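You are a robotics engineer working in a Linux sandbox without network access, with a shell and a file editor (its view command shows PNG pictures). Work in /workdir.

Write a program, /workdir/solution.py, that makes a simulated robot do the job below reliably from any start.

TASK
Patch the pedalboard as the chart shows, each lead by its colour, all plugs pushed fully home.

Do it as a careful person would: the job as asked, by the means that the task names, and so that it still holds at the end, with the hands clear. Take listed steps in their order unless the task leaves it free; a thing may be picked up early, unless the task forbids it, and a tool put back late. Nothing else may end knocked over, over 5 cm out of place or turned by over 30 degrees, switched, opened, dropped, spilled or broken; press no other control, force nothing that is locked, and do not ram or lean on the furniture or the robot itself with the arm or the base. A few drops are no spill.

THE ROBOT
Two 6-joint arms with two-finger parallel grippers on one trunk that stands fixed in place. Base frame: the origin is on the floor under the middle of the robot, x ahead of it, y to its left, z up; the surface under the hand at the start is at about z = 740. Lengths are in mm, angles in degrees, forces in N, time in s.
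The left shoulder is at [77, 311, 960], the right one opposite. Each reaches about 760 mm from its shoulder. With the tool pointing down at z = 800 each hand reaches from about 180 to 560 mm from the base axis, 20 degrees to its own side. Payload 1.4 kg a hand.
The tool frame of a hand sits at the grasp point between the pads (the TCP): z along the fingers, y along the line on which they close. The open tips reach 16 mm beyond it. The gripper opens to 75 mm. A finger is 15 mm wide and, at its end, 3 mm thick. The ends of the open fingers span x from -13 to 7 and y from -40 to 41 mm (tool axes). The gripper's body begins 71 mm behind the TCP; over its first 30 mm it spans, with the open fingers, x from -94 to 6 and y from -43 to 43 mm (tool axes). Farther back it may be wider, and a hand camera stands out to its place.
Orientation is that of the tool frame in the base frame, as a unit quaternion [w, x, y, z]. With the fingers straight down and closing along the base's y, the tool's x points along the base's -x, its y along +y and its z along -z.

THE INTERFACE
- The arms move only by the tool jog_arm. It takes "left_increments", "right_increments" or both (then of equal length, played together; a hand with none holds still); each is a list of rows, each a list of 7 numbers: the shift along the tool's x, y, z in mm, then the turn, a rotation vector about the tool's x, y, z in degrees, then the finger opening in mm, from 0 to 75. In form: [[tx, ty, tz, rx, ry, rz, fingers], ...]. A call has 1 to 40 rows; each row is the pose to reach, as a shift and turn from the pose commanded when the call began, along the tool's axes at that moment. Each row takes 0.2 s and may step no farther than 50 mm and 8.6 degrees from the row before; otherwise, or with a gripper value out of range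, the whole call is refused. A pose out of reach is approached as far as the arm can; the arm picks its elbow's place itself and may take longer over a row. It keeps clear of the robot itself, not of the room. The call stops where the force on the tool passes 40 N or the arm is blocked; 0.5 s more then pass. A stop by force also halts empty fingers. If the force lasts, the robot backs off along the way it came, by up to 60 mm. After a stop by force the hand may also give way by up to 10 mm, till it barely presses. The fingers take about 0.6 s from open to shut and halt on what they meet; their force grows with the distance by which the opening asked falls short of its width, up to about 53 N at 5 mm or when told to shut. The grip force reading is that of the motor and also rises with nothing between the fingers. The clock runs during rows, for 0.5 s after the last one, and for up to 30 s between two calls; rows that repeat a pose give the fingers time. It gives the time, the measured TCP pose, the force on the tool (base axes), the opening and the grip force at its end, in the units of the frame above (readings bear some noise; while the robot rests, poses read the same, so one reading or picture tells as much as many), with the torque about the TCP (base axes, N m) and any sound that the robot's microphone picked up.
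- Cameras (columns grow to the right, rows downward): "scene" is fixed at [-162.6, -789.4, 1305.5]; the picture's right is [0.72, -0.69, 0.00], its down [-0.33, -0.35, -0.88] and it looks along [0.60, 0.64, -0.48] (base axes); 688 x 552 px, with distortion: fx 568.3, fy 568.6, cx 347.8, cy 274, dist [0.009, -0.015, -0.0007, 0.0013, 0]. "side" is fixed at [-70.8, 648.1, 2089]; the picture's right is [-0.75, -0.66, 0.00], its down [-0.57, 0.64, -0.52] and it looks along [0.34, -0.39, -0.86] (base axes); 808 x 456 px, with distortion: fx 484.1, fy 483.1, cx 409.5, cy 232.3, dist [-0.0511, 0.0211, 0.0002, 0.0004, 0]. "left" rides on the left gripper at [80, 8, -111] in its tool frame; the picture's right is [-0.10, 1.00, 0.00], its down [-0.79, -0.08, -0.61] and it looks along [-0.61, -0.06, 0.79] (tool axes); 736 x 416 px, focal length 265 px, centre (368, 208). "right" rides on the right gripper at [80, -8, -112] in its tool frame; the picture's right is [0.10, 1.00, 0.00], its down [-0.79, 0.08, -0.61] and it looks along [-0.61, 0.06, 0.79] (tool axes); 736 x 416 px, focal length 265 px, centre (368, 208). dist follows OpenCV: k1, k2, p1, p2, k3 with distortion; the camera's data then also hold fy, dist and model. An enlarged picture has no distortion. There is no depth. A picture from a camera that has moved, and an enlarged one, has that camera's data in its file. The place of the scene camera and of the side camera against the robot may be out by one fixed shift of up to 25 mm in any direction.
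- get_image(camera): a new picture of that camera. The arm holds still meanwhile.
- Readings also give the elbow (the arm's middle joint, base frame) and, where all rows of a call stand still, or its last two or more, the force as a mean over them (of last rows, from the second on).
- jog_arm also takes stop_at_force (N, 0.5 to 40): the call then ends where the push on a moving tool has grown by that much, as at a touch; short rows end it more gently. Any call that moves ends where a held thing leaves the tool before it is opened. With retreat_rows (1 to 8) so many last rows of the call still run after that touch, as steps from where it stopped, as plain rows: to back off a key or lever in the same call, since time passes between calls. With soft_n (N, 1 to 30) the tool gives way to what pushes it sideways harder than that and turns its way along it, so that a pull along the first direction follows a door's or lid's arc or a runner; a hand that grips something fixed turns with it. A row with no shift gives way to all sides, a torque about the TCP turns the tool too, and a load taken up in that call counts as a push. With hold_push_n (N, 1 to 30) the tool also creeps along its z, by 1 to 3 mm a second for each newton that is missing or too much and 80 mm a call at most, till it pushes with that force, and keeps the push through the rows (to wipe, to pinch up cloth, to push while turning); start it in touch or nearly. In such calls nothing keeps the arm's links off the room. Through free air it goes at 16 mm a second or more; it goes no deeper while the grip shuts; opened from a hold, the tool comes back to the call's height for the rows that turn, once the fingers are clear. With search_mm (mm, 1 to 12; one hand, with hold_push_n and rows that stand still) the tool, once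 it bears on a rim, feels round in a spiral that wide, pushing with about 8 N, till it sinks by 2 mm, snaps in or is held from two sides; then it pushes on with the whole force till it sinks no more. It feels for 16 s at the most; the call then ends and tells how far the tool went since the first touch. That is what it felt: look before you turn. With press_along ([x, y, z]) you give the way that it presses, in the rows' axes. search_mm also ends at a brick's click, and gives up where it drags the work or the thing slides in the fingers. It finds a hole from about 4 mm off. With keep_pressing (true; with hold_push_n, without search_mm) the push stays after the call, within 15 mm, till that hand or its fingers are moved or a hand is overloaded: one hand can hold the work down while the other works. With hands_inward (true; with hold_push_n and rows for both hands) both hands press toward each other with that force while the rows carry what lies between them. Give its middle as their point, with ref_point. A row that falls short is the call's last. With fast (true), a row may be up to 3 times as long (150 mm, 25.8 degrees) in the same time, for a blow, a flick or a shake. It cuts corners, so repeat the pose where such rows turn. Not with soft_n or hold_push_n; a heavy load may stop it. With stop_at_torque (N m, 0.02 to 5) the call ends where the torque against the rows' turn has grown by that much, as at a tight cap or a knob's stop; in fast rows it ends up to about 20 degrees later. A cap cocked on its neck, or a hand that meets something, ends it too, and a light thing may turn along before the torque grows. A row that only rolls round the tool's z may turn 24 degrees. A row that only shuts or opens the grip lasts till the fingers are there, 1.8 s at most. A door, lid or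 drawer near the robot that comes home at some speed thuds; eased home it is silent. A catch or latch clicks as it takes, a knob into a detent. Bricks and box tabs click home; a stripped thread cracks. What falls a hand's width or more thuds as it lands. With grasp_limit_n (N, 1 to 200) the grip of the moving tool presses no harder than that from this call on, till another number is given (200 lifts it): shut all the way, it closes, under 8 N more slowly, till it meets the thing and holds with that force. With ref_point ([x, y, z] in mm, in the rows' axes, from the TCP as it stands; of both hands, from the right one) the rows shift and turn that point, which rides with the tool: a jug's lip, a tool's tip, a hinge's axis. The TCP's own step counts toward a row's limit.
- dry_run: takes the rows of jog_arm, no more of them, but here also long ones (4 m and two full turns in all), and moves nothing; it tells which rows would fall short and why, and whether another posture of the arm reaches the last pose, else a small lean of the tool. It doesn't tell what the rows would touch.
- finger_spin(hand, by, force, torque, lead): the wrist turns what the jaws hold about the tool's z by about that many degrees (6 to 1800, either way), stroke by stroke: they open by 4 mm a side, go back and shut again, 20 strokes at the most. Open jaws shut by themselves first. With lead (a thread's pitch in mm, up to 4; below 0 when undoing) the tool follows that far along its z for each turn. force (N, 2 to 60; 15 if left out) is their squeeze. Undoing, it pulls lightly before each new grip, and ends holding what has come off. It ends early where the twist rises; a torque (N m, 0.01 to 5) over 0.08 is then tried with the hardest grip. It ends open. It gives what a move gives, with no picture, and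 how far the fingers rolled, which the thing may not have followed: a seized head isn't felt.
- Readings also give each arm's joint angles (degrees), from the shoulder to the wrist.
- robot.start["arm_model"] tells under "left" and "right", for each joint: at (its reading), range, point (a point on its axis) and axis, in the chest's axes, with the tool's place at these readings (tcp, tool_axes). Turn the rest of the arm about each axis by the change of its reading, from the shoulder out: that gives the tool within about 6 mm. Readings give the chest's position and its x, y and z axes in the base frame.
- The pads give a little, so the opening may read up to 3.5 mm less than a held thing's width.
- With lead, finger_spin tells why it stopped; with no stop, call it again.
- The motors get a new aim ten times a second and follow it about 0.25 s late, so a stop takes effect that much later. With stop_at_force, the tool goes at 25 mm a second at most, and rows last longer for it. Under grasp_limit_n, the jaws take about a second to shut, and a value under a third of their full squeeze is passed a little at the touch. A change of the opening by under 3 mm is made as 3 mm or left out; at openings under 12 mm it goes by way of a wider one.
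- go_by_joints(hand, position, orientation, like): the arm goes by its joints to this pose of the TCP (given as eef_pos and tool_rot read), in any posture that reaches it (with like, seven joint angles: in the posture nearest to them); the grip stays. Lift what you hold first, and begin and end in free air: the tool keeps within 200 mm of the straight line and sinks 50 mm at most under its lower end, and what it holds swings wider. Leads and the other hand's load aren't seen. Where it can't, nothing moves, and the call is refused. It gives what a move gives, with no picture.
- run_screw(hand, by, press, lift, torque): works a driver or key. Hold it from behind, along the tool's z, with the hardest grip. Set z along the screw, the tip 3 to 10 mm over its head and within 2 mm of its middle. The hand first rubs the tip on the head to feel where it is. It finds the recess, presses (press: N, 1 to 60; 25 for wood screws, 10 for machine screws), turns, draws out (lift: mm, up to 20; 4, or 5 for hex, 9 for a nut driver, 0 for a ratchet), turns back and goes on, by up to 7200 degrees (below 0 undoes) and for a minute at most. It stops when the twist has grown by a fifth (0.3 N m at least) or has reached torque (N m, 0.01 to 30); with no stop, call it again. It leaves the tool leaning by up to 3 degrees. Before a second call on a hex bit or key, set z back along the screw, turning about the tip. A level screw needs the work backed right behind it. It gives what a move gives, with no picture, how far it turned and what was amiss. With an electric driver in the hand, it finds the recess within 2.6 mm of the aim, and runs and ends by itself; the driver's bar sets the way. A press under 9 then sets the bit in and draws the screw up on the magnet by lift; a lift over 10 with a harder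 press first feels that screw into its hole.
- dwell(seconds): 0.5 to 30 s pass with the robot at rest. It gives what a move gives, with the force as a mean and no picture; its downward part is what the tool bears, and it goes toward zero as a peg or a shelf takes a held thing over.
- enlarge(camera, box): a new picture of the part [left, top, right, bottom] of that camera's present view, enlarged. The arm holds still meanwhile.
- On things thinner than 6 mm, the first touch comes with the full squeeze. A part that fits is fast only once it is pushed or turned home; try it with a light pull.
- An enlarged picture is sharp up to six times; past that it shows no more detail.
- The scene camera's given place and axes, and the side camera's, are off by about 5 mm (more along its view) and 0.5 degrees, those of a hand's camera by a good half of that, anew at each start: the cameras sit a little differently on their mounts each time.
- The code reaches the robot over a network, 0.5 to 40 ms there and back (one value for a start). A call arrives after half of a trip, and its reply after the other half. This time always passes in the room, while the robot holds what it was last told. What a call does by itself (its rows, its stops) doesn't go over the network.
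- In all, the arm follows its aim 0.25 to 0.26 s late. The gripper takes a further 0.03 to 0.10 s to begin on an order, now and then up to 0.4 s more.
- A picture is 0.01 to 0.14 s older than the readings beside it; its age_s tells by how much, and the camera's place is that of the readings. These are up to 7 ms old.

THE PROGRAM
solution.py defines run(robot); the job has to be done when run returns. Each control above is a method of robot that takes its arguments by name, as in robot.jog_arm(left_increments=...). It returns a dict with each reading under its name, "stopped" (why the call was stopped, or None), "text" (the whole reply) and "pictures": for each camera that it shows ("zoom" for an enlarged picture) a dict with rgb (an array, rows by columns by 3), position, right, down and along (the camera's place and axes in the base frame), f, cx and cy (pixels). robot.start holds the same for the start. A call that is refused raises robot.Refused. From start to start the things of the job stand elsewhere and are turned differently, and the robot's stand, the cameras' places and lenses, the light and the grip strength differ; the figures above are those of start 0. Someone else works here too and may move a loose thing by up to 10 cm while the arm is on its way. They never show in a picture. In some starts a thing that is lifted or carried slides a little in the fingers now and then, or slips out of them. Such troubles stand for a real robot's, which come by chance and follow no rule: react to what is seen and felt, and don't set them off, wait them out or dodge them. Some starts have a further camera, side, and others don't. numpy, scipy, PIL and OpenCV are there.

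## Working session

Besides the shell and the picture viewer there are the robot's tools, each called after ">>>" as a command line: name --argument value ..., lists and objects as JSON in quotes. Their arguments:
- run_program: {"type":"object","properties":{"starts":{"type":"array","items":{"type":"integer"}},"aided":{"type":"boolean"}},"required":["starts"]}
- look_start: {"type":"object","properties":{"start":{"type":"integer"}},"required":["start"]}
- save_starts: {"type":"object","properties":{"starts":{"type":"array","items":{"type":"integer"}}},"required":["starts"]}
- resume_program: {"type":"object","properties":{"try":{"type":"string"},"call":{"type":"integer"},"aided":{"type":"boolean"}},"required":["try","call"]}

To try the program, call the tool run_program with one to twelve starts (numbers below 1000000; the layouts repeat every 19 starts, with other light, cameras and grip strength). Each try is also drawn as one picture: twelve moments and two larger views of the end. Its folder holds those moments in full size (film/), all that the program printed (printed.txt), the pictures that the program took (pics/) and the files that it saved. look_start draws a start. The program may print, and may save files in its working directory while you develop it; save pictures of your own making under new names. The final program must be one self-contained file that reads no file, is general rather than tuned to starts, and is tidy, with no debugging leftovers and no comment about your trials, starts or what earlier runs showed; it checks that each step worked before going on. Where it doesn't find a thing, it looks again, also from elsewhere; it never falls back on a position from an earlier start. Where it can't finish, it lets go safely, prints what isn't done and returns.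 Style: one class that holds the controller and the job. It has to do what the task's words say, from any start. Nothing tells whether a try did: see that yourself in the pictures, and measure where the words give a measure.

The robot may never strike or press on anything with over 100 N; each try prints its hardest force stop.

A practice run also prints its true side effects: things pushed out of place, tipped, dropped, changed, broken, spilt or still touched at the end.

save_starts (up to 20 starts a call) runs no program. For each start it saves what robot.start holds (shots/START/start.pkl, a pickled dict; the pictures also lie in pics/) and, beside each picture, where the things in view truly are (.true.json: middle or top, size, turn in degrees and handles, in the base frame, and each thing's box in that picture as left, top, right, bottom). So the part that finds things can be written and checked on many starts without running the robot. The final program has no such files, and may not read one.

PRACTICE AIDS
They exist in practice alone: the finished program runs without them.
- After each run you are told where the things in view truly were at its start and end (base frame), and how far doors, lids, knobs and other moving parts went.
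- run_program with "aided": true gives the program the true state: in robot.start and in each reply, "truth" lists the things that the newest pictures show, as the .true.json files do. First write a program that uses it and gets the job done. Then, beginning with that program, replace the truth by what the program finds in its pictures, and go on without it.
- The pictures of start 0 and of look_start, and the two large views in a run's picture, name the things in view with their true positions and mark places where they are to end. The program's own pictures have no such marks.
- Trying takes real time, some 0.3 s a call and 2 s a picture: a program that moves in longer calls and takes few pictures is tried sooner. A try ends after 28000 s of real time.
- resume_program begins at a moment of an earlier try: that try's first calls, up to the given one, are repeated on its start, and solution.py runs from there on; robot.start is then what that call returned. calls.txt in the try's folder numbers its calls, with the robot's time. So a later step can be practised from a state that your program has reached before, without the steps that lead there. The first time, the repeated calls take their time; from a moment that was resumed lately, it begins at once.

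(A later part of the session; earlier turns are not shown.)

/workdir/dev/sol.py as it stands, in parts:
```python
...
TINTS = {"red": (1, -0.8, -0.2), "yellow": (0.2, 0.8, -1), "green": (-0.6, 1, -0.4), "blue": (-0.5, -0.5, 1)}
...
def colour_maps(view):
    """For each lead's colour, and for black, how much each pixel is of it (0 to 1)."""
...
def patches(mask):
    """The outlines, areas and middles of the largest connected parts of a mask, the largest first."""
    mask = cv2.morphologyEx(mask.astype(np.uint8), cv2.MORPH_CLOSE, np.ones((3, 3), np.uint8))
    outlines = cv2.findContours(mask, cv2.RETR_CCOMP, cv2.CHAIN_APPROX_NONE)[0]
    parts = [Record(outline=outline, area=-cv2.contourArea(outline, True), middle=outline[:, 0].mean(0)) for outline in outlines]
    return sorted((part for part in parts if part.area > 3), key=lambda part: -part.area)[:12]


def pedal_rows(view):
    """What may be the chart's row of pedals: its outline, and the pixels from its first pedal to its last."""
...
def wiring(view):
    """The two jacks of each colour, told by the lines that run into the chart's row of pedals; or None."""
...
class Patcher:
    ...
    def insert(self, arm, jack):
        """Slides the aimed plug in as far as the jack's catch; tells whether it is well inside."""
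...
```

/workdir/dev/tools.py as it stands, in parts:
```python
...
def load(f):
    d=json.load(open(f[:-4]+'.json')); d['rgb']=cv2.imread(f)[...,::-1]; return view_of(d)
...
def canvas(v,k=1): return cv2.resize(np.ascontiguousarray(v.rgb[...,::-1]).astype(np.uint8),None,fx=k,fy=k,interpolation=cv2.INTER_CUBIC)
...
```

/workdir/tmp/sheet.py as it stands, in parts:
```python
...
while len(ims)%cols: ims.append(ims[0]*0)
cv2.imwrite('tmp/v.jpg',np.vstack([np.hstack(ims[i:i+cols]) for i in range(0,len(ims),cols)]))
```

View /workdir/tmp/v.png

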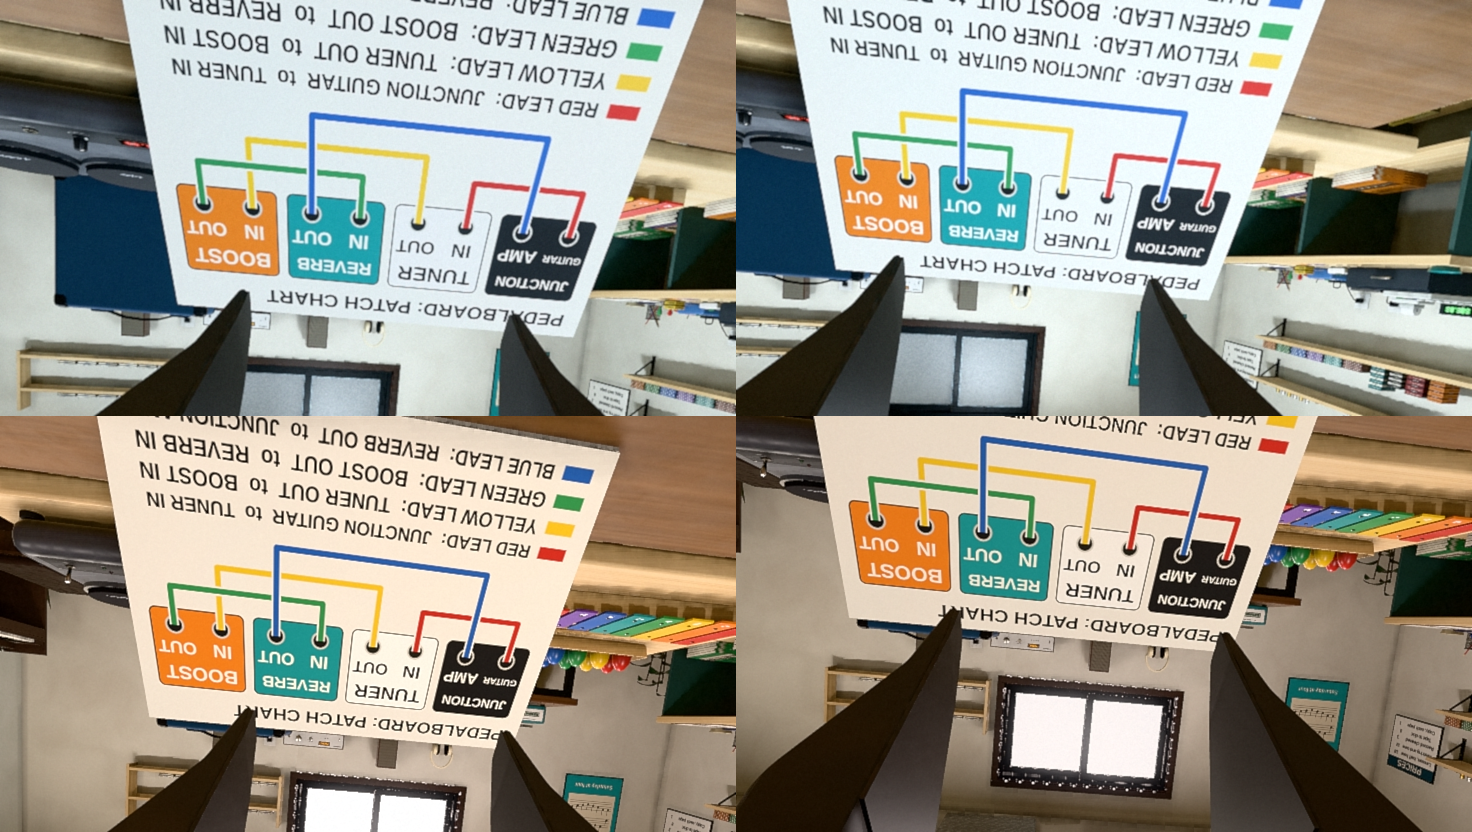

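```bash
cd /workdir; cat tmp/ch.py; cat dev/tools.py | head -60; sed -n 1,75p src/c_plug.py
```

```text
import sys; sys.path.insert(0,'dev')
from tools import *
rng=np.random.default_rng(0)
good={'red':(0,2),'yellow':(3,6),'green':(4,7),'blue':(1,5)}
fs=[]
for r in sorted(glob.glob('runs/03[0-4]_*')):
    if not os.path.exists(r+'/trace.pkl'): continue
    tr,pic=load_run(r.split('/')[-1])
    c=[t['call'] for t in tr if t['tag']=='chart']
    if c: fs.append((pic[c[0]-1] if c[0]-1 in pic else None,pic.get(c[0])))
fs+=[(f'runs/034_start10/pics/{n}_zoom.png',)*2 for n in ('061','065','070','079','083','087')]
print(len(fs))
for gain,gam,satk in ((1,1,1),(.75,1,1),(1.2,1,1),(1,.8,1),(1,1.25,1),(1,1,.8)):
    a=b=0; bad=[]
    for f1,f2 in fs:
        def L(f):
            v=load(f); x=v.rgb/255; m=x.mean(2,keepdims=True); x=m+(x-m)*satk
            v.rgb=(np.clip(np.clip(x,0,1)**gam*gain,0,1)*255).astype(np.float32); return v
        a+=bool(pedal_rows(L(f1))); w=wiring(L(f2)); b+=w==good
        if w not in(None,good): print('WRONG',f2,w)
        if w is None: bad.append(f2[5:22])
    print(gain,gam,satk,a,b,bad[:6])
import sys; sys.path.insert(0,'/workdir/dev')
import sol
from sol import *
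import pickle,json,glob,os
np.set_printoptions(precision=2,suppress=True,linewidth=200)
def load(f):
    d=json.load(open(f[:-4]+'.json')); d['rgb']=cv2.imread(f)[...,::-1]; return view_of(d)
def P(start):
    class Rb: pass
    r=Rb(); r.start=pickle.load(open(f'/workdir/shots/{start}/start.pkl','rb')); return Patcher(r)
def canvas(v,k=1): return cv2.resize(np.ascontiguousarray(v.rgb[...,::-1]).astype(np.uint8),None,fx=k,fy=k,interpolation=cv2.INTER_CUBIC)
def dots(im,v,pts,k=1,col=(255,255,255),r=1):
    for p in project(v,np.asarray(pts)): cv2.circle(im,tuple(np.round(((p+.5)*k-.5)*16).astype(int).tolist()),r*16,col,-1,cv2.LINE_AA,4)
def ring(p,s,r):
    a=np.linspace(0,6.283,24,endpoint=False)[:,None];u=unit(np.cross(p.way,[.1,.2,1]));w=np.cross(p.way,u)
    return p.place+s*p.way+r*(np.cos(a)*u+np.sin(a)*w)
def draw_plug(im,v,p,k=1):
    dots(im,v,plug_outline(v.place,p,unit(v.place-p.place)@p.way<-.35,True)[0],k)
    for s,r in((sol.COLLAR,6.6),(sol.COLLAR,3.15),(sol.TIP,1.8),(sol.BOOT,2.6)): dots(im,v,ring(p,s,r),k,(255,0,255))
def load_run(run):
    run='/workdir/runs/'+run
    tr=pickle.load(open(run+'/trace.pkl','rb'))
    files=sorted(glob.glob(run+'/pics/*.png'),key=lambda f:int(os.path.basename(f).split('_')[0]))
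    looks=[t for t in tr if t['tag']=='look']
    mine=[f for f in files if ('zoom' in f or 'left' in f or 'right' in f) and '/000_' not in f]
    if len(looks)!=len(mine): print('pictures',len(looks),len(mine))
    pic={t['call']:f for t,f in zip(looks,mine)}
    return tr,pic
def with_rgb(v,f):
    v.rgb=cv2.imread(f)[...,::-1].astype(np.float32); return v
def true_plugs(t,colour=None):
    out=[]
    for p in t['truth'] or []:
        if 'patch plug' in p['name'] and (colour is None or p['name'].startswith(colour)):
            h=np.radians(p['yaw']-90); s=np.radians(p.get('tilt',90)-90)
            way=np.array([np.cos(h)*np.cos(s),np.sin(h)*np.cos(s),np.sin(s)])
            out.append(Record(colour=p['name'].split()[0],centre=np.array(p['centre']),place=np.array(p['centre'])-11.3*way,way=way,up=UP))
    return out
def true_board(t):
    b=[p for p in t['truth'] or [] if p['name']=='pedalboard']
    return (np.array([*b[0]['centre'][:2],740]),turn([0,0,b[0]['yaw']+90])) if b else None
def plot(series,xl,yl,size=(260,260),title=''):
    im=np.full((size[1],size[0],3),255,np.uint8)
    def px(x,y): return int((x-xl[0])/(xl[1]-xl[0])*size[0]),int((yl[1]-y)/(yl[1]-yl[0])*size[1])
    for v in range(int(xl[0]),int(xl[1])+1): cv2.line(im,px(v,yl[0]),px(v,yl[1]),(200,200,200) if v else (90,90,90))
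    for v in range(int(yl[0]),int(yl[1])+1): cv2.line(im,px(xl[0],v),px(xl[1],v),(200,200,200) if v else (90,90,90))
    for xs,ys,c in series:
        for x,y in zip(xs,ys): cv2.circle(im,px(x,y),1,c,-1)
    cv2.rectangle(im,(0,0),(size[0]-1,size[1]-1),(0,0,0)); cv2.putText(im,title,(4,14),0,.45,(0,0,0)); return im


# ---------------------------------------------------------------- the plugs
# A plug is the middle of its coloured barrel (place) and the way its pin points (way).

BOOT, REAR, FRONT, COLLAR, TIP = -24.0, -14.1, 12.8, 17.8, 46.4  # along its axis
RADIUS, FILLET, BOOT_RADIUS = 7.07, 2.0, 4.34
DEPTH = TIP - COLLAR
CATCH, HOME = 11.0, 1.3  # how far a plug stands out at the jack's catch, and at the most when it counts as home
TINTS = {"red": (1, -0.8, -0.2), "yellow": (0.2, 0.8, -1), "green": (-0.6, 1, -0.4), "blue": (-0.5, -0.5, 1)}


def ramp(values, low, high):
    return np.clip((values - low) / (high - low), 0, 1)


def colour_maps(view):
    """For each lead's colour, and for black, how much each pixel is of it (0 to 1)."""
    hue, sat, val = hsv_of(view.rgb, 0.6)
    wood = hue[(hue > 20) & (hue < 37) & (sat > 0.38) & (sat < 0.7)]
    wood = np.median(wood) if len(wood) > 500 else 30
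    vivid, pale = ramp(sat, 0.2, 0.34) * ramp(sat * val, 0.1, 0.18), ramp(sat, 0.08, 0.16) * ramp(val, 0.5, 0.65)
    tests = {"red": (ramp(np.abs(wrap(hue - 1)), 12, 7), vivid),
             "yellow": (ramp(hue - wood, 7, 12) * ramp(hue, 70, 62), ramp(sat, 0.3, 0.44) * ramp(sat * val, 0.24, 0.38)),
             "green": (ramp(np.abs(hue - 134), 32, 22), vivid),
             "blue": (ramp(np.abs(hue - 220), 22, 14), vivid)}
    maps, highlight = {"black": ramp(val, 0.45, 0.22)}, np.ones((2 * int(view.f / 36) + 1,) * 2, np.uint8)
    for colour, (match, strong) in tests.items():
        maps[colour] = match * np.maximum(strong, pale * cv2.morphologyEx(match * strong, cv2.MORPH_CLOSE, highlight))
    return maps


def other_leads(maps, colour):
    return np.minimum(sum(maps[other] for other in TINTS if other != colour), 1)


def moved(plug, step):
    """A plug shifted by step[:3], with its pin swung and raised by step[3:] degrees."""
    side = unit(np.cross(plug.up, plug.way))
    way = unit(plug.way + np.radians(step[3] * side + step[4] * np.cross(plug.way, side)))
    return Record(**{**vars(plug), "place": plug.place + step[:3], "way": way})


def plug_outline(eye, plug, behind, sides):
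    """Points on the rim of the barrel's colour as seen from eye: place, tangent and outward direction."""
    sight = eye - plug.place
    near = sight - plug.way * (sight @ plug.way)
    lift = RADIUS / max(np.linalg.norm(near), 1.5 * RADIUS)
    near = unit(near)
    side = np.cross(plug.way, near)

    def ring(*degrees):
        angles = np.radians(np.hstack(degrees))[:, None]
        return np.cos(angles) * near + np.sin(angles) * side

    front = ring(np.linspace(-62, 62, 16))
    rear = ring(np.linspace(105, 138, 6), np.linspace(222, 255, 6)) if behind else front
    grazing = sight - (REAR + FILLET) * plug.way - (RADIUS - FILLET) * rear
    slant = np.clip(np.arctan2(np.abs((rear * grazing).sum(1)), np.abs(grazing @ plug.way)), 0, 1.4)[:, None]
    normal = np.cos(slant) * rear - np.sin(slant) * plug.way
    parts = [(FRONT * plug.way + (RADIUS - (0.05 if behind else 0.5)) * front, np.cross(plug.way, front), plug.way),
             ((REAR + FILLET) * plug.way + (RADIUS - FILLET) * rear + FILLET * normal, np.cross(plug.way, rear), normal)]
    if behind:
        boot = ring(np.linspace(-70, 70, 14))
        parts.append((REAR * plug.way + BOOT_RADIUS * boot, np.cross(plug.way, boot), -boot))
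    for sign in (-1, 1) if sides else ():
        out = lift * near + sign * np.sqrt(1 - lift ** 2) * side
        parts.append((np.linspace(REAR + 3, FRONT - 1.5, 14)[:, None] * plug.way + RADIUS * out, plug.way, out))
    points, tangents, outward = (np.vstack(column) for column in zip(*(np.broadcast_arrays(*part) for part in parts)))
    return points + plug.place, tangents, outward


def fit_plug(view, plug, spread, hidden=None, sides=True):
    """Fits a plug to its barrel's edges; spread is the prior of the step for moved(), and share tells how well."""
    behind = unit(view.place - plug.place) @ plug.way < -0.35
```

```bash
cd /workdir; cat dev/sol.py; cat > tmp/ch2.py <<'E'
import sys; sys.path.insert(0,'dev')
from tools import *
v=load('runs/042_start55/pics/055_zoom.png')
im=canvas(v,2)
maps=colour_maps(v)
for n,row in enumerate(pedal_rows(v)):
    strip = cv2.fillConvexPoly(np.zeros(v.rgb.shape[:2], np.uint8), row.outline, 1)
    strip = cv2.dilate(strip, np.ones((5, 5), np.uint8))
    ends = sorted(((end.middle-row.middle) @ row.span / (row.span @ row.span), colour,end.area) for colour in TINTS for end in patches(maps[colour] * strip > 0.5)[:4])
    print([(round(a,2),c,s) for a,c,s in ends])
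    cv2.polylines(im,[row.outline*2],True,(255,0,255),1)
cv2.imwrite('tmp/v.jpg',im)
E
python3 tmp/ch2.py
```

```text
"""Patches a pedalboard as its chart shows, with two soft arms that are guided by their hand cameras."""
from collections import Counter
from itertools import chain, islice, product
from types import SimpleNamespace as Record

import cv2
import numpy as np
from scipy.spatial.transform import Rotation

HANDS = ("left", "right")
SIDE = {"left": 1, "right": -1}
JOINTS = [0, 1, 3, 4, 5, 6]  # the entries of a joint reading that move
UP = np.array([0.0, 0.0, 1.0])
TABLE = 740.0


# ---------------------------------------------------------------- geometry

def unit(v):
    return v / (np.linalg.norm(v, axis=-1, keepdims=True) + 1e-12)


def turn(vector):
    """Rotation matrix of a rotation vector in degrees."""
    return cv2.Rodrigues(np.radians(np.asarray(vector, float)))[0]


def turn_of(matrix):
    return np.degrees(Rotation.from_matrix(matrix).as_rotvec())


def wrap(angle):
    return (angle + 180.0) % 360.0 - 180.0


def heading(v):
    return np.degrees(np.arctan2(v[1], v[0]))


def toward(yaw):
    return np.array([np.cos(np.radians(yaw)), np.sin(np.radians(yaw)), 0.0])


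def tool_axes(yaw, lean, bank=0.0):
    """A tool that points down, leans its fingers toward yaw, and has its camera behind them."""
    return turn([0, 0, yaw]) @ turn([bank, 0, 0]) @ turn([0, -lean, 0]) @ np.diag([-1.0, 1.0, -1.0])


def yaw_of(axes):
    return heading(axes[:, 1]) - 90


def slope_of(way):
    return np.degrees(np.arcsin(np.clip(way[2], -1, 1)))


def cheapest(options):
    """Options that begin with their cost, in the order of that and without it."""
    return [option[1:] for option in sorted(options, key=lambda option: option[0])]


def forward(arm, q, jacobian=False):
    """Place and axes of the tool at joint angles q; on request also their change per degree."""
    axes, shift, lines, points = np.eye(3), np.zeros(3), [], []
    for axis, point, angle in zip(arm.axes, arm.points, q - arm.zero):
        lines.append(axes @ axis)
        points.append(axes @ point + shift)
        step = turn(axis * angle)
        shift = shift + axes @ (point - step @ point)
        axes = axes @ step
    place, axes = axes @ arm.tcp + shift, axes @ arm.tool
    if not jacobian:
        return place, axes
    lines = np.array(lines)
    return place, axes, np.vstack([np.radians(np.cross(lines, place - np.array(points))).T, lines.T])


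def inverse(arm, place, axes, margin=0.0):
    """Joint angles, elbow up, that put the tool there and keep a margin to the limits; or None."""
    wrist = place - axes @ arm.wrist - arm.points[0]
    swing = heading(wrist) * arm.axes[0, 2]
    weight = np.array([1, 1, 1, 3, 3, 3.0])
    q = np.array([swing, 25, 90, 50, 90, 0.0])
    q[5] = np.clip(np.sign(arm.axes[5, 2]) * wrap(heading(axes[:, 1]) - 90 - heading(wrist)), -110, 110)
    for _ in range(25):
        now, now_axes, jac = forward(arm, q, True)
        miss = np.r_[place - now, turn_of(axes @ now_axes.T)]
        if np.abs(miss).max() < 0.01:
            room = np.minimum(q - arm.limits[:, 0], arm.limits[:, 1] - q)
            return q if room.min() >= margin and q[2] >= 25 + margin else None
        jac = jac * weight[:, None]
        step = np.linalg.solve(jac.T @ jac + 0.01 * np.eye(6), jac.T @ (miss * weight))
        q = np.clip(q + step * min(1.0, 25 / np.abs(step).max()), arm.limits[:, 0], arm.limits[:, 1])
    return None


# ---------------------------------------------------------------- cameras

def project(view, points):
    local = (points - view.place) @ view.axes
    return view.f * local[..., :2] / np.maximum(local[..., 2:], 1.0) + view.centre


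def rays(view, pixels):
    flat = (np.asarray(pixels, float) - view.centre) / view.f
    return np.concatenate([flat, np.ones(flat.shape[:-1] + (1,))], -1) @ view.axes.T


def on_level(view, pixels, z):
    """Where the rays through these pixels meet the level plane z."""
    ray = rays(view, pixels)
    return view.place + ray * (z - view.place[2]) / np.minimum(ray[..., 2:], -1e-3)


def placed(view, place, axes):
    return Record(**{**vars(view), "place": place, "axes": axes})


def nudged(view, step, pivot):
    spin = turn(step[:3])
    return placed(view, pivot + spin @ (view.place - pivot) + step[3:6], spin @ view.axes)


def sample(image, pixels):
    grid = pixels.reshape(len(pixels), -1, 2).astype(np.float32)
    found = cv2.remap(image, grid, None, cv2.INTER_LINEAR, borderMode=cv2.BORDER_REPLICATE)
    return found.reshape(pixels.shape[:-1] + image.shape[2:])


def inside(view, pixels, border=3):
    height, width = view.rgb.shape[:2]
    return ((pixels > border) & (pixels < [width - 1 - border, height - 1 - border])).all(-1)


# ---------------------------------------------------------------- edges

def find_edges(view, points, tangents, outward, tints, reach, floor=5.0):
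    """Searches across each model edge point for the step where its tint falls off outward.

    Returns the indices of the points that were found, their pixels and the search directions.
    """
    if len(points) == 0:
        return np.zeros(0, int), np.zeros((0, 2)), np.zeros((0, 2))
    at = project(view, points)
    along = unit(project(view, points + 0.2 * tangents) - at)
    across = np.c_[-along[:, 1], along[:, 0]]
    across *= np.sign(((project(view, points + 0.2 * outward) - at) * across).sum(1))[:, None]
    steps = np.arange(-reach - 1.5, reach + 1.51, 0.5)
    line = at[:, None] + across[:, None] * steps[None, :, None]
    profile = sum(sample(view.rgb, line + along[:, None] * side) for side in (-1, 0, 1)) / 3
    profile = (profile * tints[:, None]).sum(2)
    fall = profile[:, :-2] - profile[:, 2:]
    fall = (fall[:, :-2] + fall[:, 1:-1] + fall[:, 2:]) / 3
    peak = (fall[:, 1:-1] * (1 - 0.5 * (steps[3:-3] / reach) ** 2)).argmax(1) + 1
    before, best, after = (fall[np.arange(len(at)), peak + k] for k in (-1, 0, 1))
    offset = steps[peak + 2] + 0.25 * (before - after) / np.minimum(before - 2 * best + after, -1e-6)
    found = np.flatnonzero((best > floor) & (best >= before) & (best >= after))
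    return found, (at + across * offset[:, None])[found], across[found]


def robust_step(residual, start, prior, scale, rounds=4):
    """Minimises outlier-proof pixel residuals plus a Gaussian prior about zero.

    Returns the solution, its information matrix and the residuals.
    """
    x = np.array(start, float)
    for _ in range(rounds):
        miss = residual(x)
        jac = np.array([(residual(x + step) - miss) / 0.01 for step in 0.01 * np.eye(len(x))]).T
        weight = 1 / (1 + (miss / scale) ** 2) / (3 * scale) ** 2
        information = (jac * weight[:, None]).T @ jac + prior
        x = x - np.linalg.solve(information, jac.T @ (weight * miss) + prior @ x)
    return x, information, residual(x)


def fit_outline(view, outline, tint, spread, start, hidden=None):
    """Fits the parameters of a small thing's outline to its edges, with spread as their prior about zero.

    Returns them, and the share of the outline's points that agree.
    """
    prior, step = np.diag(1 / np.asarray(spread, float) ** 2), np.array(start, float)
    scale = view.f / np.linalg.norm(outline(step)[0].mean(0) - view.place)
    for reach in (2.8, 2.0, 1.2, 0.6, 0.4):
        reach = max(2.0, reach * scale)
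        points, tangents, outward = outline(step)
        at = project(view, points)
        seen = np.flatnonzero(inside(view, at) & (True if hidden is None else sample(hidden, at[None])[0] == 0))
        tints = np.tile(unit(np.array(tint, float)), (len(seen), 1))
        found, pixels, normals = find_edges(view, points[seen], tangents[seen], outward[seen], tints, reach, 4.0)
        if len(found) < 12:
            return step, 0.0
        step, _, miss = robust_step(lambda x: ((project(view, outline(x)[0][seen[found]]) - pixels) * normals).sum(1),
                                    step, prior, max(0.35, reach / 6), 3)
    return step, (np.abs(miss) < max(0.7, 0.2 * scale)).sum() / len(points)


# ---------------------------------------------------------------- the pedalboard
# Its frame: x into the jacks, y to the left, z up from the table.

JACK_NAMES = ("junction guitar", "junction amp", "tuner in", "tuner out",
              "reverb in", "reverb out", "boost in", "boost out")
JACKS = np.array([[-54.3, y + side, 47.0] for y in (150, 50, -50, -150) for side in (20, -20)])
BOXES = [(np.array([-54, y - 39, 29.0]), np.array([54, y + 39, 75.1]), 4.0) for y in (150, 50, -50, -150)]
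BOXES += [(np.array([-56, -215, 12.5]), np.array([56, 215, 29.3]), 3.5),
          (np.array([-100, -240, 0.0]), np.array([70, 240, 9.0]), 0.0)]
BARE_SPOTS = [y + side for y in (150, 50, -50, -150) for side in (20, -20)]  # y of places between knobs and switch
PLATE, WORK_BOARD, WOOD, HOLE, DISPLAY, NUT = range(4, 10)
SHADES = np.array([[25, 25, 28], [225, 225, 225], [20, 150, 155], [230, 120, 20], [20, 20, 22],
                   [160, 162, 160], [150, 105, 65], [15, 15, 15], [30, 30, 30], [130, 125, 115]], float)


def cast(origin, directions):
    """For each ray, the box of the board that it meets first (or WOOD) and how far along."""
    hits = []
    directions = np.where(np.abs(directions) < 1e-9, 1e-9, directions)
    for low, high, radius in BOXES:
        a, b = (low + 0.3 * radius - origin) / directions, (high - 0.3 * radius - origin) / directions
        near, far = np.minimum(a, b).max(1), np.maximum(a, b).min(1)
        hits.append(np.where((near < far) & (near > 0), near, np.inf))
    hits = np.array(hits + [np.full(len(directions), 1e6)])
    return hits.argmin(0), hits.min(0)


def board_outline(eye):
    """Points on the board's edges as seen from eye: place, tangent, outward direction and part."""
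    rows, axes = [], np.eye(3)

    def add(points, tangent, outward, part):
        rows.append(np.hstack(np.broadcast_arrays(points, tangent, outward) + (np.full((len(points), 1), part),)))

    for part, (low, high, radius) in enumerate(BOXES):
        for a, b, c in ((0, 1, 2), (1, 2, 0), (2, 0, 1)):
            count = ((12, 10, 5), (12, 40, 0), (16, 44, 0))[max(0, part - 3)][a]
            for sb, sc in ((-1, -1), (-1, 1), (1, -1), (1, 1)) if count else ():
                points = np.zeros((count, 3))
                points[:, a] = np.linspace(low[a] + radius + 3, high[a] - radius - 3, count)
                points[:, b] = high[b] - radius if sb > 0 else low[b] + radius
                points[:, c] = high[c] - radius if sc > 0 else low[c] + radius
                out = unit(np.cross(axes[a], points[0] - eye))
                out *= np.sign(out[b] * sb + out[c] * sc)
                if part == WORK_BOARD and points[0, 2] > 0:
                    add(points, axes[a], axes[b] * sb if b != 2 else axes[c] * sc, part)
                elif part != WORK_BOARD and min(out[b] * sb, out[c] * sc) > 0.02:
                    add(points + radius * out, axes[a], out, part)
    angles = np.arange(12) * np.pi / 6
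    ring = np.c_[0 * angles, np.cos(angles), np.sin(angles)]
    for jack in JACKS if eye[0] < -90 else ():
        add(jack + 3.3 * ring, np.cross(ring, axes[0]), ring, HOLE)
    for side, x in ((-1, -42.7), (1, -14.1)):
        y = 50 + 25.8 * side
        add(np.linspace([-40, y, 75.4], [-17, y, 75.4], 6), axes[0], side * axes[1], DISPLAY)
        add(np.linspace([x, 27, 75.4], [x, 73, 75.4], 8), axes[1], side * axes[0], DISPLAY)
    rows = np.vstack(rows)
    return rows[:, :3], rows[:, 3:6], rows[:, 6:9], rows[:, 9].astype(int)


def board_edges(view, reach, hidden):
    """Matches the visible outline of the board; returns points, pixels, normals and the number sought."""
    points, tangents, outward, parts = board_outline(view.place)
    at, sight = project(view, points), points - view.place
    distance = np.linalg.norm(sight, axis=1)
    seen = inside(view, at) & (sight @ view.axes[:, 2] > 30) & (sample(hidden, at[None])[0] == 0)
    seen &= (1 - cast(view.place, sight)[1]) * distance < np.where(parts <= PLATE, 6, 1)
    aside = unit(np.cross(sight, tangents))
    aside *= (np.sign((aside * outward).sum(1)) * np.maximum(1.5, 2.5 * distance / view.f))[:, None]
    beyond, within = cast(view.place, sight + aside)[0], cast(view.place, sight - aside)[0]
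    seen &= ((parts > WOOD) | (within == parts)) & ((parts > PLATE) | (beyond != parts))
    beyond = np.select([parts == HOLE, parts == DISPLAY, parts == WORK_BOARD], [NUT, 1, WOOD], beyond)
    tints = SHADES[parts] - SHADES[beyond]
    seen &= np.linalg.norm(tints, axis=1) > 75
    tints = unit(tints)
    tints[parts == WORK_BOARD] = [-0.55, 0, 0.83]
    found, pixels, normals = find_edges(view, points[seen], tangents[seen], outward[seen], tints[seen], reach)
    return points[seen][found], pixels, normals, int(seen.sum())


def hsv_of(rgb, blur=0.8):
    smooth = cv2.GaussianBlur(rgb.astype(np.float32), (0, 0), blur) / 255
    return cv2.split(cv2.cvtColor(smooth, cv2.COLOR_RGB2HSV))


def pedal_masks(rgb):
    """Pixels in the colours of the four pedals, in their order."""
    hue, sat, val = hsv_of(rgb)
    return (val < 0.24, (sat < 0.2) & (val > 0.6), (hue > 160) & (hue < 195) & (sat > 0.47) & (val > 0.22),
            (hue > 12) & (hue < 38) & (sat > 0.72) & (val > 0.35))


def guess_board(view, hidden):
    """The x, y and yaw at which the pedals' tops best cover their colours, and how well (0 to 1)."""
    poses = np.stack(np.meshgrid(np.arange(320, 640, 10), np.arange(-260, 261, 10), np.arange(-40, 41, 5)), -1).reshape(-1, 3)
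    cos, sin = np.cos(np.radians(poses[:, 2:])), np.sin(np.radians(poses[:, 2:]))
    score = 0
    for (low, high, _), mask in zip(BOXES, pedal_masks(view.rgb)):
        top = [(x, y, high[2], 1) for x in (-48, 0, 46) for y in (low[1] + 6, high[1] - 6)]
        x, y, z, weight = np.array(top + [(-54, low[1] + 39, z, 1) for z in (36, 52)]
                                   + [(-58, low[1] + 39, 18, -1), (70, low[1] + 39, high[2], -1)]).T
        at = project(view, np.stack(np.broadcast_arrays(poses[:, :1] + x * cos - y * sin, poses[:, 1:2] + x * sin + y * cos,
                                                        z + TABLE), -1))
        votes = cv2.blur(np.where(hidden > 0, 0, mask).astype(np.float32), (3, 3))
        score = score + (sample(votes, at) * inside(view, at)) @ weight * (0.3 if low[1] > 100 else 1)
    return poses[score.argmax()], score.max() / 26.4


def board_shift(view, hidden, span):
    """The turn of the camera, within span pixels, that lays the model's pedals on their colours."""
    height, width = view.rgb.shape[:2]
    grid = np.stack(np.meshgrid(np.arange(0, width, 2), np.arange(0, height, 2)), -1)
    parts = cast(view.place, rays(view, grid.reshape(-1, 2)))[0].reshape(grid.shape[:2])
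    if not (parts < PLATE).any():
        return np.zeros(3)
    score = 0
    for part, mask in enumerate(pedal_masks(view.rgb)):
        votes = np.where(hidden > 0, 0, mask - 0.3)[::2, ::2].astype(np.float32)
        shape = (parts == part) | ((parts == PLATE) & (part == 0))
        score = score + cv2.matchTemplate(np.pad(votes, span // 2), shape.astype(np.float32), cv2.TM_CCORR) \
< truncated lines 317-1633 >
...     self.trace("push", n=newtons, depth=depth, off=self.tip_offset(arm, jack))
            if not 3 < depth < DEPTH - CATCH - 3.5:
                break
        self.push(arm, 0)
        return self.tip_offset(arm, jack)[0] > 7 and np.linalg.norm(self.tip_offset(arm, jack)[1:]) < 5

    def plug_in(self, arm, jack):
        """Takes the held plug to a jack and pushes it in, or else puts it down again."""
        colour = arm.held.colour
        self.lying[colour][:] = 0
        self.last_seen[colour] = [self.from_board([-170, JACKS[sum(self.chart[colour]) - jack, 1] * 2 - JACKS[jack, 1], 0]),
                                  arm.held.origin.place]
        there = False
        for _ in range(4):
            there = self.holds(arm) and (there or self.bring(arm, jack)) and self.aim(arm, jack)
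            if there and self.insert(arm, jack):
                self.plugged[jack] = CATCH
                return self.drive_home(arm, jack)
            if self.holds(arm) and np.linalg.norm(self.tip_offset(arm, jack)) < 20:
                self.carry(arm, [self.before_jack(arm.held, jack, 12)], 6)
        self.set_down(arm)
        self.find_board(arm)

    def inspect(self, arm, jack):
        """Looks at a jack from where the hand is, and notes how far its plug stands out; tells whether it saw the plug."""
        view = self.look_at(arm, self.from_board(JACKS[jack] - [20, 0, 0]), 110)
        hidden = self.own_fingers(arm, view, 0.5)
        view = self.sight_board(arm, view) or self.in_board(arm, view)
        fit = max((fit_plug(view, plug_in_jack(jack, self.colour_for(jack), gap), [4, 1, 0.5, 2, 2], hidden)
                   for gap in (0, 4, 8, 11, 14, 18, 22)), key=lambda fit: fit.share)
        self.trace("inspect", jack=jack, gap=JACKS[jack, 0] - COLLAR - fit.place[0], share=fit.share, place=fit.place - JACKS[jack], way=fit.way, view=view, plug=fit)
        if fit.share > 0.35:
            self.plugged[jack] = JACKS[jack, 0] - COLLAR - fit.place[0]
        return fit.share > 0.35

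    def check_jacks(self, jacks):
        """Looks at the jacks of one pedal from above, and from other sides for a plug that it misses."""
        y, missed, views = JACKS[jacks, 1].mean(), list(jacks), 0
        for x, aside, yaw, lean in ((-105, 0, 0, 12), (-90, 35, -20, 25), (-90, -35, 20, 25)):
            place = self.from_board([x, y + aside, 118])
            arm = self.take_turn(self.nearer_arm(place).hand)
            self.grip(arm, 75)
            if self.travel(arm, place, tool_axes(self.state[-1] + yaw, lean)) and self.resight_board(arm):
                missed, views = [jack for jack in missed if not self.inspect(arm, jack)], views + 1
            if not set(missed) & set(self.plugged):
                return
        for jack in missed if views else ():
            self.plugged.pop(jack, None)

    # ------------------------------------------------------------ pushing home

    def can_press(self, arm, pose, point, force):
        """Whether the arm reaches a pose from above, and its joints have the room to press with a force there."""
        q = self.joints_for(arm, *pose, 1)
        if q is None or self.joints_for(arm, pose[0] + 45 * UP, pose[1], 1) is None:
            return False
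        order = q + yield_of(arm, q, point, force)
        place, axes = forward(arm, order)
        return (min(*(order - arm.limits[:, 0]), *(arm.limits[:, 1] - order), order[2] - 15, off_stand(place + axes @ arm.eye) / 4) > 3
                and np.linalg.norm(place - pose[0]) < MOST_LEAD and abs(order[1] - q[1]) < 10)

    def other_arm(self, arm):
        return next(other for other in self.arms.values() if other is not arm)

    def holds_for(self, arm, jack):
        """Poses, the best first, with the shut fingertips on a bare part of a pedal beside a jack, and the force to hold it with."""
        options = [(SIDE[arm.hand] * (y - JACKS[jack, 1]) / 10 - newtons + lean / 100 + abs(away) / 20, y, newtons, lean, away)
                   for y, newtons, lean, away in product(BARE_SPOTS, (24, 19, 14), (0, 10, 20, 30, 38), (0, 30))
                   if SIDE[arm.hand] * (y - JACKS[jack, 1]) > 95]
        for _, y, newtons, lean, away in sorted(options):
            spot = np.array([8, y, BOXES[0][1][2]])
            axes = tool_axes(self.bearing(arm, self.from_board(spot)) + SIDE[arm.hand] * away, lean)
            force = -newtons * (UP + 0.4 * self.inward())
            if self.can_press(arm, (self.from_board(spot) - axes @ FINGERTIPS, axes), FINGERTIPS, force):
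                yield Record(spot=spot, axes=axes, force=force)

    def over_hold(self, hold, rise):
        return self.from_board(hold.spot) - hold.axes @ FINGERTIPS + rise * UP, hold.axes

    def can_assist(self, helper, hold, arm):
        """Whether a hand can get to a hold and press there while the other one pushes its plug, without the arms meeting."""
        q = self.joints_for(helper, *self.over_hold(hold, 0))
        stages = [q + yield_of(helper, q, FINGERTIPS, force) for force in (0 * UP, hold.force * UP, hold.force)]
        pushes = [arm.order] + self.firm_push(arm, *SHOVES[-1])
        pairs = [(stage, push) for stage in stages for push in pushes]
        if not self.rehearse((helper, [stages[0] - [0, 25, 0, 0, 0, 0]] + [stage for stage, _ in pairs]),
                             (arm, [arm.order] + [push for _, push in pairs])):
            return False
        return self.route(helper, *self.over_hold(hold, 45)) is not None

    def hold_board(self, helper, arm, jack):
        """Sets a hand's fingertips on a pedal; returns the force with which they can keep the board from sliding, or None."""
        hold = next((hold for hold in self.holds_for(helper, jack) if self.can_assist(helper, hold, arm)), None)
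        if hold is None or not self.travel(helper, *self.over_hold(hold, 45)):
            return None
        self.grip(helper, 0)
        self.sight_board(helper, self.look(helper))
        self.trace("holding", hand=helper.hand, spot=hold.spot, yaw=yaw_of(hold.axes), slope=slope_of(hold.axes[:, 2]), force=hold.force)
        if not self.pass_through(helper, [self.over_hold(hold, rise) for rise in (22, 1)], 7):
            return None
        touch = self.shaken(helper, self.pressing(helper, FINGERTIPS, -5 * UP, -2 * UP), 1.0)
        return hold.force if self.sweep((helper, touch), pace=15) else None

    def drive_home(self, arm, jack):
        """Pushes the held plug past the jack's catch while the other hand holds the board, lets go and looks."""
        helper, home = self.other_arm(arm), self.before_jack(arm.held, jack, -DEPTH)
        if self.hand_fits(arm, *home, 20) and self.can_press(arm, home, arm.held.place, 23 * self.inward()):
            force = self.hold_board(helper, arm, jack)
            if force is not None:
                self.shove(arm, helper, jack, force)
                self.sweep((helper, self.shaken(helper, helper.q, 1.0)))
                self.move(helper, self.pose(helper)[0] + 45 * UP, pace=12)
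        self.release(arm, 27)
        self.doubt_board(3)
        if not (self.resight_board(arm) and self.inspect(arm, jack)):
            self.check_jacks([jack])

    def firm_push(self, arm, newtons, extra):
        """Orders that push the held plug along the jacks, with a shake that works it through the joints' friction."""
        way = self.inward()
        firm = self.pressing(arm, arm.held.place, newtons * way, way)
        firm[3] += extra * np.sign(firm[3] - arm.q[3])
        return [firm, *(firm + arm.friction * SHAKE * [1, 1, 1, 0.5, 0.5, 0.5]), firm]

    def shove(self, arm, helper, jack, hold):
        """Gives ever firmer pushes, eased off each time, until the plug snaps in or the board gives way."""
        self.push(arm, 8)
        for newtons, extra in SHOVES:
            light, push = self.pressing(arm, arm.held.place, 8 * self.inward(), self.inward()), self.firm_push(arm, newtons, extra)
            rest, down, back = (self.pressing(helper, FINGERTIPS, force) for force in (-6 * UP, hold * UP, hold))
            self.sweep((arm, [light] + push + [light]), (helper, [down] + [back] * len(push) + [rest]))
            self.trace("shove", n=newtons + extra, heard=self.heard, off=self.tip_offset(arm, jack), jack=jack, helper=self.on_board(self.pose(helper)[0]))
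            if "snap" in self.heard or self.tip_offset(arm, jack)[0] - 8 * FLEX > DEPTH + 3:
                break
        self.push(arm, 0)

    def pushing_pose(self, arm, jack):
        """A pose in which the arm can take hold of the plug in a jack and push hard, or None."""
        place = self.from_board(plug_in_jack(jack, None, self.plugged[jack] + 3).place)
        for lean in (40, 34, 46, 28, 22):
            axes = tool_axes(self.state[-1], lean)
            if all(self.can_press(arm, (place + step * self.inward() - axes @ [0, 0, 8], axes), np.array([0, 0, 8]), 24 * self.inward())
                   for step in (0, self.plugged[jack])):
                return place - axes @ [0, 0, 8], axes
        return None

    def push_home(self, jack):
        """Takes hold again of a plug that is not home, and pushes it."""
        self.setbacks[jack] += 1
        arms = [arm for arm in self.arms.values() if self.pushing_pose(arm, jack) and any(self.holds_for(self.other_arm(arm), jack))]
        if not arms:
            return
        arms.sort(key=lambda arm: -SIDE[arm.hand] * JACKS[jack, 1])
        arm = self.take_turn(arms[(self.setbacks[jack] - 1) % len(arms)].hand)
        self.grip(arm, 27)
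        for rise, tolerance in ((45, 9), (16, 1.2), (0, 0.8)):
            pose = self.pushing_pose(arm, jack)
            if pose is None or not (self.travel if rise > 20 else self.move)(arm, pose[0] + rise * UP, pose[1]):
                return
            self.settle(arm, pose[0] + rise * UP, pose[1], tolerance, self.inward())
            if rise and not self.resight_board(arm) or rise > 20 and self.inspect(arm, jack) and self.plugged[jack] < HOME:
                return
        self.grip(arm, 0)
        place, axes = self.pose(arm)
        barrel = self.from_board(plug_in_jack(jack, None, self.plugged[jack]).place)
        arm.held = Record(colour=self.colour_for(jack), place=(barrel - place) @ axes * [1, 0, 1], way=self.inward() @ axes, sense=1)
        if self.holds(arm):
            self.drive_home(arm, jack)
        else:
            self.release(arm, 27)
            self.check_jacks([jack])

    # ------------------------------------------------------------ the job

    def patch(self, colour, waiting):
        """Plugs in both ends of a lead; a waiting lead that lies on top of it goes first."""
        for _ in range(14):
            proud = [jack for jack in self.chart[colour] if self.plugged.get(jack, 0) > HOME and self.setbacks[jack] < 3]
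            if proud:
                self.push_home(proud[0])
                continue
            jacks = self.open_jacks(colour)
            if not jacks:
                return
            plugs, over = self.locate(colour, len(jacks))
            first = [other for other in waiting if other in over]
            if first:
                waiting.remove(first[0])
                self.patch(first[0], waiting)
            elif not (self.advance(plugs, jacks, choosy=True) or self.tug(colour, plugs) or self.advance(plugs, jacks, choosy=False)):
                return

    def advance(self, plugs, jacks, choosy):
        """Plugs one of these plugs in, or lays it ready for that; tells whether there was a way to try.

        A choosy try leaves alone a plug that has been reached for in vain: once if it is covered, else three times.
        A lead whose pins both face away from the board is laid anew first, or its free end would swing to the robot's stand.
        """
        for plug in plugs:
            plug.free = not choosy or self.tried_near(plug.colour, plug.place) < (1 if plug.covered else 3)
        averted = len(plugs) == 2 and (plugs[0].way + plugs[1].way) @ self.inward() < -0.2 and self.setbacks[plugs[0].colour] < 4
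        steps = (self.restage, self.take_to_jack) if averted else (self.take_to_jack, self.restage)
        return any(step(plugs, jacks) for step in steps)

    def take_to_jack(self, plugs, jacks):
        """Picks up one of a lead's loose plugs and plugs it in; tells whether there was a way to try."""
        for arm, plug, lean, jack in self.plan_plugging(plugs, jacks):
            if self.can_get_to(arm, *self.grasp_pose(plug, 1, lean)):
                self.trace("plan", hand=arm.hand, colour=plug.colour, lean=lean, jack=jack)
                if self.pick(arm, plug, 1, lean):
                    self.plug_in(arm, jack)
                return True
        return False

    def undone(self):
        return [jack for jack in range(len(JACKS)) if self.plugged.get(jack, DEPTH) > HOME]

    def work(self):
        """Does the job; returns what is left undone."""
        if not any(self.find_board(self.take_turn(hand)) for hand in HANDS):
            return ["no lead is patched, as the pedalboard was not found"]
        for hand in HANDS:
            self.calibrate(self.take_turn(hand))
        if not any(self.read_chart(self.take_turn(hand)) for hand in HANDS[::-1]):
            return ["no lead is patched, as the chart could not be read"]
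        for _ in range(3):
            waiting = sorted(self.chart, key=lambda colour: -np.ptp(JACKS[list(self.chart[colour]), 1]))
            while waiting:
                self.patch(waiting.pop(0), waiting)
            for jack in range(0, len(JACKS), 2):
                self.check_jacks([jack, jack + 1])
            if not self.undone():
                break
            for jack in self.undone():
                self.setbacks[jack] = 0
        return [f"the {self.colour_for(jack)} plug is not {'home in' if jack in self.plugged else 'in'} {JACK_NAMES[jack]}"
                for jack in self.undone()]

    def run(self):
        missing = self.work()
        for arm in self.arms.values():
            self.park(arm)
        print("Not done: " + "; ".join(missing) + "." if missing else "All four leads are patched and their plugs are home.")

    def trace(self, tag, **data):
        pass


def run(robot):
    Patcher(robot).run()
[(np.float64(-0.29), 'red', 234.5), (np.float64(-0.28), 'green', 189.0), (np.float64(-0.25), 'yellow', 15.5), (np.float64(-0.13), 'red', 384.0), (np.float64(-0.06), 'blue', 276.0), (np.float64(0.03), 'red', 427.0), (np.float64(0.16), 'yellow', 148.0), (np.float64(0.28), 'green', 176.0), (np.float64(0.37), 'blue', 169.5), (np.float64(0.49), 'yellow', 97.5), (np.float64(0.59), 'green', 85.5)]
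[(np.float64(-0.56), 'red', 76.0), (np.float64(-0.41), 'blue', 87.0), (np.float64(-0.23), 'red', 75.0), (np.float64(-0.07), 'yellow', 53.5), (np.float64(0.12), 'green', 79.0), (np.float64(0.27), 'blue', 100.0), (np.float64(0.47), 'yellow', 72.5), (np.float64(0.63), 'green', 78.0)]
```

View /workdir/tmp/v.jpg

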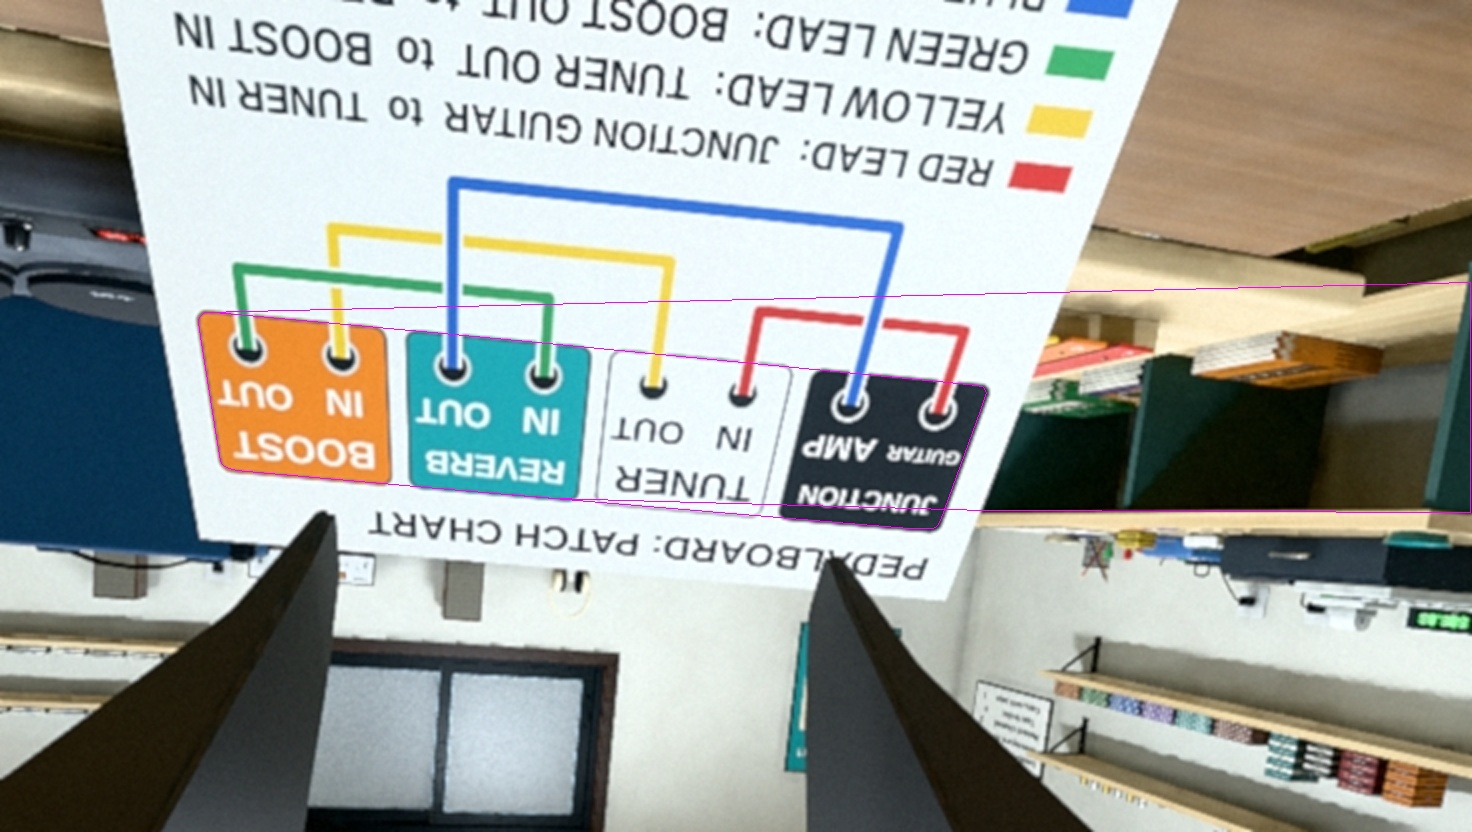

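```bash
cd /workdir; cat dev/ed.py; cat dev/build.sh; cat > tmp/ch3.py <<'E'
import sys; sys.path.insert(0,'dev')
from tools import *
# collect all pictures that look toward the chart
fs=[]
for f in glob.glob('runs/0[2-4]*_start*/pics/0[3-9]?_zoom.json'):
    d=json.load(open(f))
    if d['along'][2]>-0.62 and d['position'][2]>950: fs.append(f[:-5]+'.png')
fs.sort(); print(len(fs)); pickle.dump(fs,open('tmp/chartpics.pkl','wb'))
good={'red':(0,2),'yellow':(3,6),'green':(4,7),'blue':(1,5)}
R=[]
for f in fs:
    v=load(f)
    for row in pedal_rows(v):
        pass
    w=wiring(v)
    if w!=good: print(f,w)
E
python3 tmp/ch3.py
```

```text
def sub(f,a,b,c=None):
    f='/workdir/src/'+f
    s=open(f).read()
    if c is None:
        assert s.count(a)==1,(a,s.count(a)); s=s.replace(a,b)
    else:
        assert s.count(a)==1,(a,s.count(a))
        i=s.index(a); j=s.index(b,i); s=s[:i]+c+s[j:]
    open(f,'w').write(s)
#!/bin/bash
# build.sh [experiment file]
cd /workdir
cat src/*.py > dev/sol.py
if [ -n "$1" ]; then cat dev/sol.py dev/dbg.py "$1" > solution.py; else cp dev/sol.py solution.py; fi
python3 -m py_compile solution.py
200
runs/031_start15/pics/035_zoom.png None
runs/031_start16/pics/035_zoom.png None
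runs/031_start7/pics/035_zoom.png None
runs/033_start0/pics/035_zoom.png None
runs/033_start12/pics/037_zoom.png None
runs/033_start14/pics/035_zoom.png None
runs/033_start14/pics/054_zoom.png {'red': (2, 4), 'yellow': (1, 5), 'green': (0, 6), 'blue': (3, 7)}
runs/033_start15/pics/035_zoom.png None
runs/033_start16/pics/035_zoom.png None
runs/033_start2/pics/039_zoom.png None
runs/033_start3/pics/035_zoom.png None
runs/033_start3/pics/055_zoom.png None
runs/033_start7/pics/035_zoom.png None
runs/034_start1/pics/035_zoom.png None
runs/034_start1/pics/054_zoom.png None
runs/034_start10/pics/041_zoom.png None
runs/034_start11/pics/035_zoom.png None
runs/034_start13/pics/037_zoom.png None
runs/034_start13/pics/058_zoom.png None
runs/034_start13/pics/059_zoom.png None
runs/034_start13/pics/060_zoom.png None
runs/034_start13/pics/064_zoom.png None
runs/034_start13/pics/065_zoom.png None
runs/034_start13/pics/066_zoom.png None
runs/034_start13/pics/070_zoom.png None
runs/034_start13/pics/071_zoom.png None
runs/034_start13/pics/079_zoom.png None
runs/034_start16/pics/035_zoom.png None
runs/034_start17/pics/035_zoom.png None
runs/034_start2/pics/035_zoom.png None
runs/034_start4/pics/035_zoom.png None
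runs/034_start5/pics/035_zoom.png None
runs/034_start5/pics/054_zoom.png {'red': (1, 3), 'yellow': (4, 7), 'green': (0, 5), 'blue': (2, 6)}
runs/034_start6/pics/035_zoom.png None
runs/034_start8/pics/035_zoom.png None
runs/034_start9/pics/035_zoom.png None
runs/035_start10/pics/041_zoom.png None
runs/035_start13/pics/037_zoom.png None
runs/035_start13/pics/058_zoom.png None
runs/035_start13/pics/059_zoom.png None
runs/035_start13/pics/060_zoom.png None
runs/035_start13/pics/065_zoom.png None
runs/035_start13/pics/066_zoom.png None
runs/035_start13/pics/070_zoom.png None
runs/035_start13/pics/071_zoom.png None
runs/035_start13/pics/079_zoom.png None
runs/035_start18/pics/038_zoom.png None
runs/035_start2/pics/044_zoom.png None
runs/035_start22/pics/035_zoom.png None
runs/035_start28/pics/035_zoom.png None
runs/035_start30/pics/037_zoom.png None
runs/035_start35/pics/035_zoom.png None
runs/035_start5/pics/035_zoom.png None
runs/035_start5/pics/054_zoom.png {'red': (1, 3), 'yellow': (4, 7), 'green': (0, 5), 'blue': (2, 6)}
runs/035_start8/pics/035_zoom.png None
runs/041_start38/pics/035_zoom.png None
runs/041_start39/pics/035_zoom.png None
runs/041_start39/pics/054_zoom.png None
runs/041_start40/pics/042_zoom.png None
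runs/041_start41/pics/035_zoom.png None
runs/041_start42/pics/038_zoom.png None
runs/041_start43/pics/037_zoom.png None
runs/041_start44/pics/038_zoom.png None
runs/041_start45/pics/040_zoom.png None
runs/041_start46/pics/035_zoom.png None
runs/041_start47/pics/035_zoom.png None
runs/042_start41/pics/035_zoom.png None
runs/042_start48/pics/035_zoom.png None
runs/042_start49/pics/037_zoom.png None
runs/042_start50/pics/039_zoom.png None
runs/042_start51/pics/037_zoom.png None
runs/042_start51/pics/057_zoom.png None
runs/042_start51/pics/058_zoom.png None
runs/042_start51/pics/059_zoom.png None
runs/042_start51/pics/065_zoom.png None
runs/042_start51/pics/066_zoom.png None
runs/042_start51/pics/070_zoom.png None
runs/042_start51/pics/071_zoom.png None
runs/042_start52/pics/040_zoom.png None
runs/042_start52/pics/059_zoom.png {'red': (2, 4), 'yellow': (1, 5), 'green': (0, 6), 'blue': (3, 7)}
runs/042_start53/pics/037_zoom.png None
runs/042_start54/pics/038_zoom.png None
runs/042_start54/pics/057_zoom.png None
runs/042_start55/pics/035_zoom.png None
runs/042_start55/pics/055_zoom.png {'red': (1, 3), 'yellow': (4, 7), 'green': (0, 5), 'blue': (2, 6)}
runs/042_start56/pics/035_zoom.png None
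```

```bash
cd /workdir; python3 -c "
import cv2,numpy as np
fs=['042_start51/pics/057','042_start51/pics/058','042_start51/pics/065','042_start51/pics/070','033_start3/pics/055','034_start1/pics/054','041_start39/pics/054','042_start54/pics/057','033_start14/pics/054']
a=[cv2.resize(cv2.imread('runs/%s_zoom.png'%f),(520,294),interpolation=cv2.INTER_AREA) for f in fs]
cv2.imwrite('tmp/v.jpg',np.vstack([np.hstack(a[i:i+3]) for i in (0,3,6)]))
"
```

```text
(no output)
```

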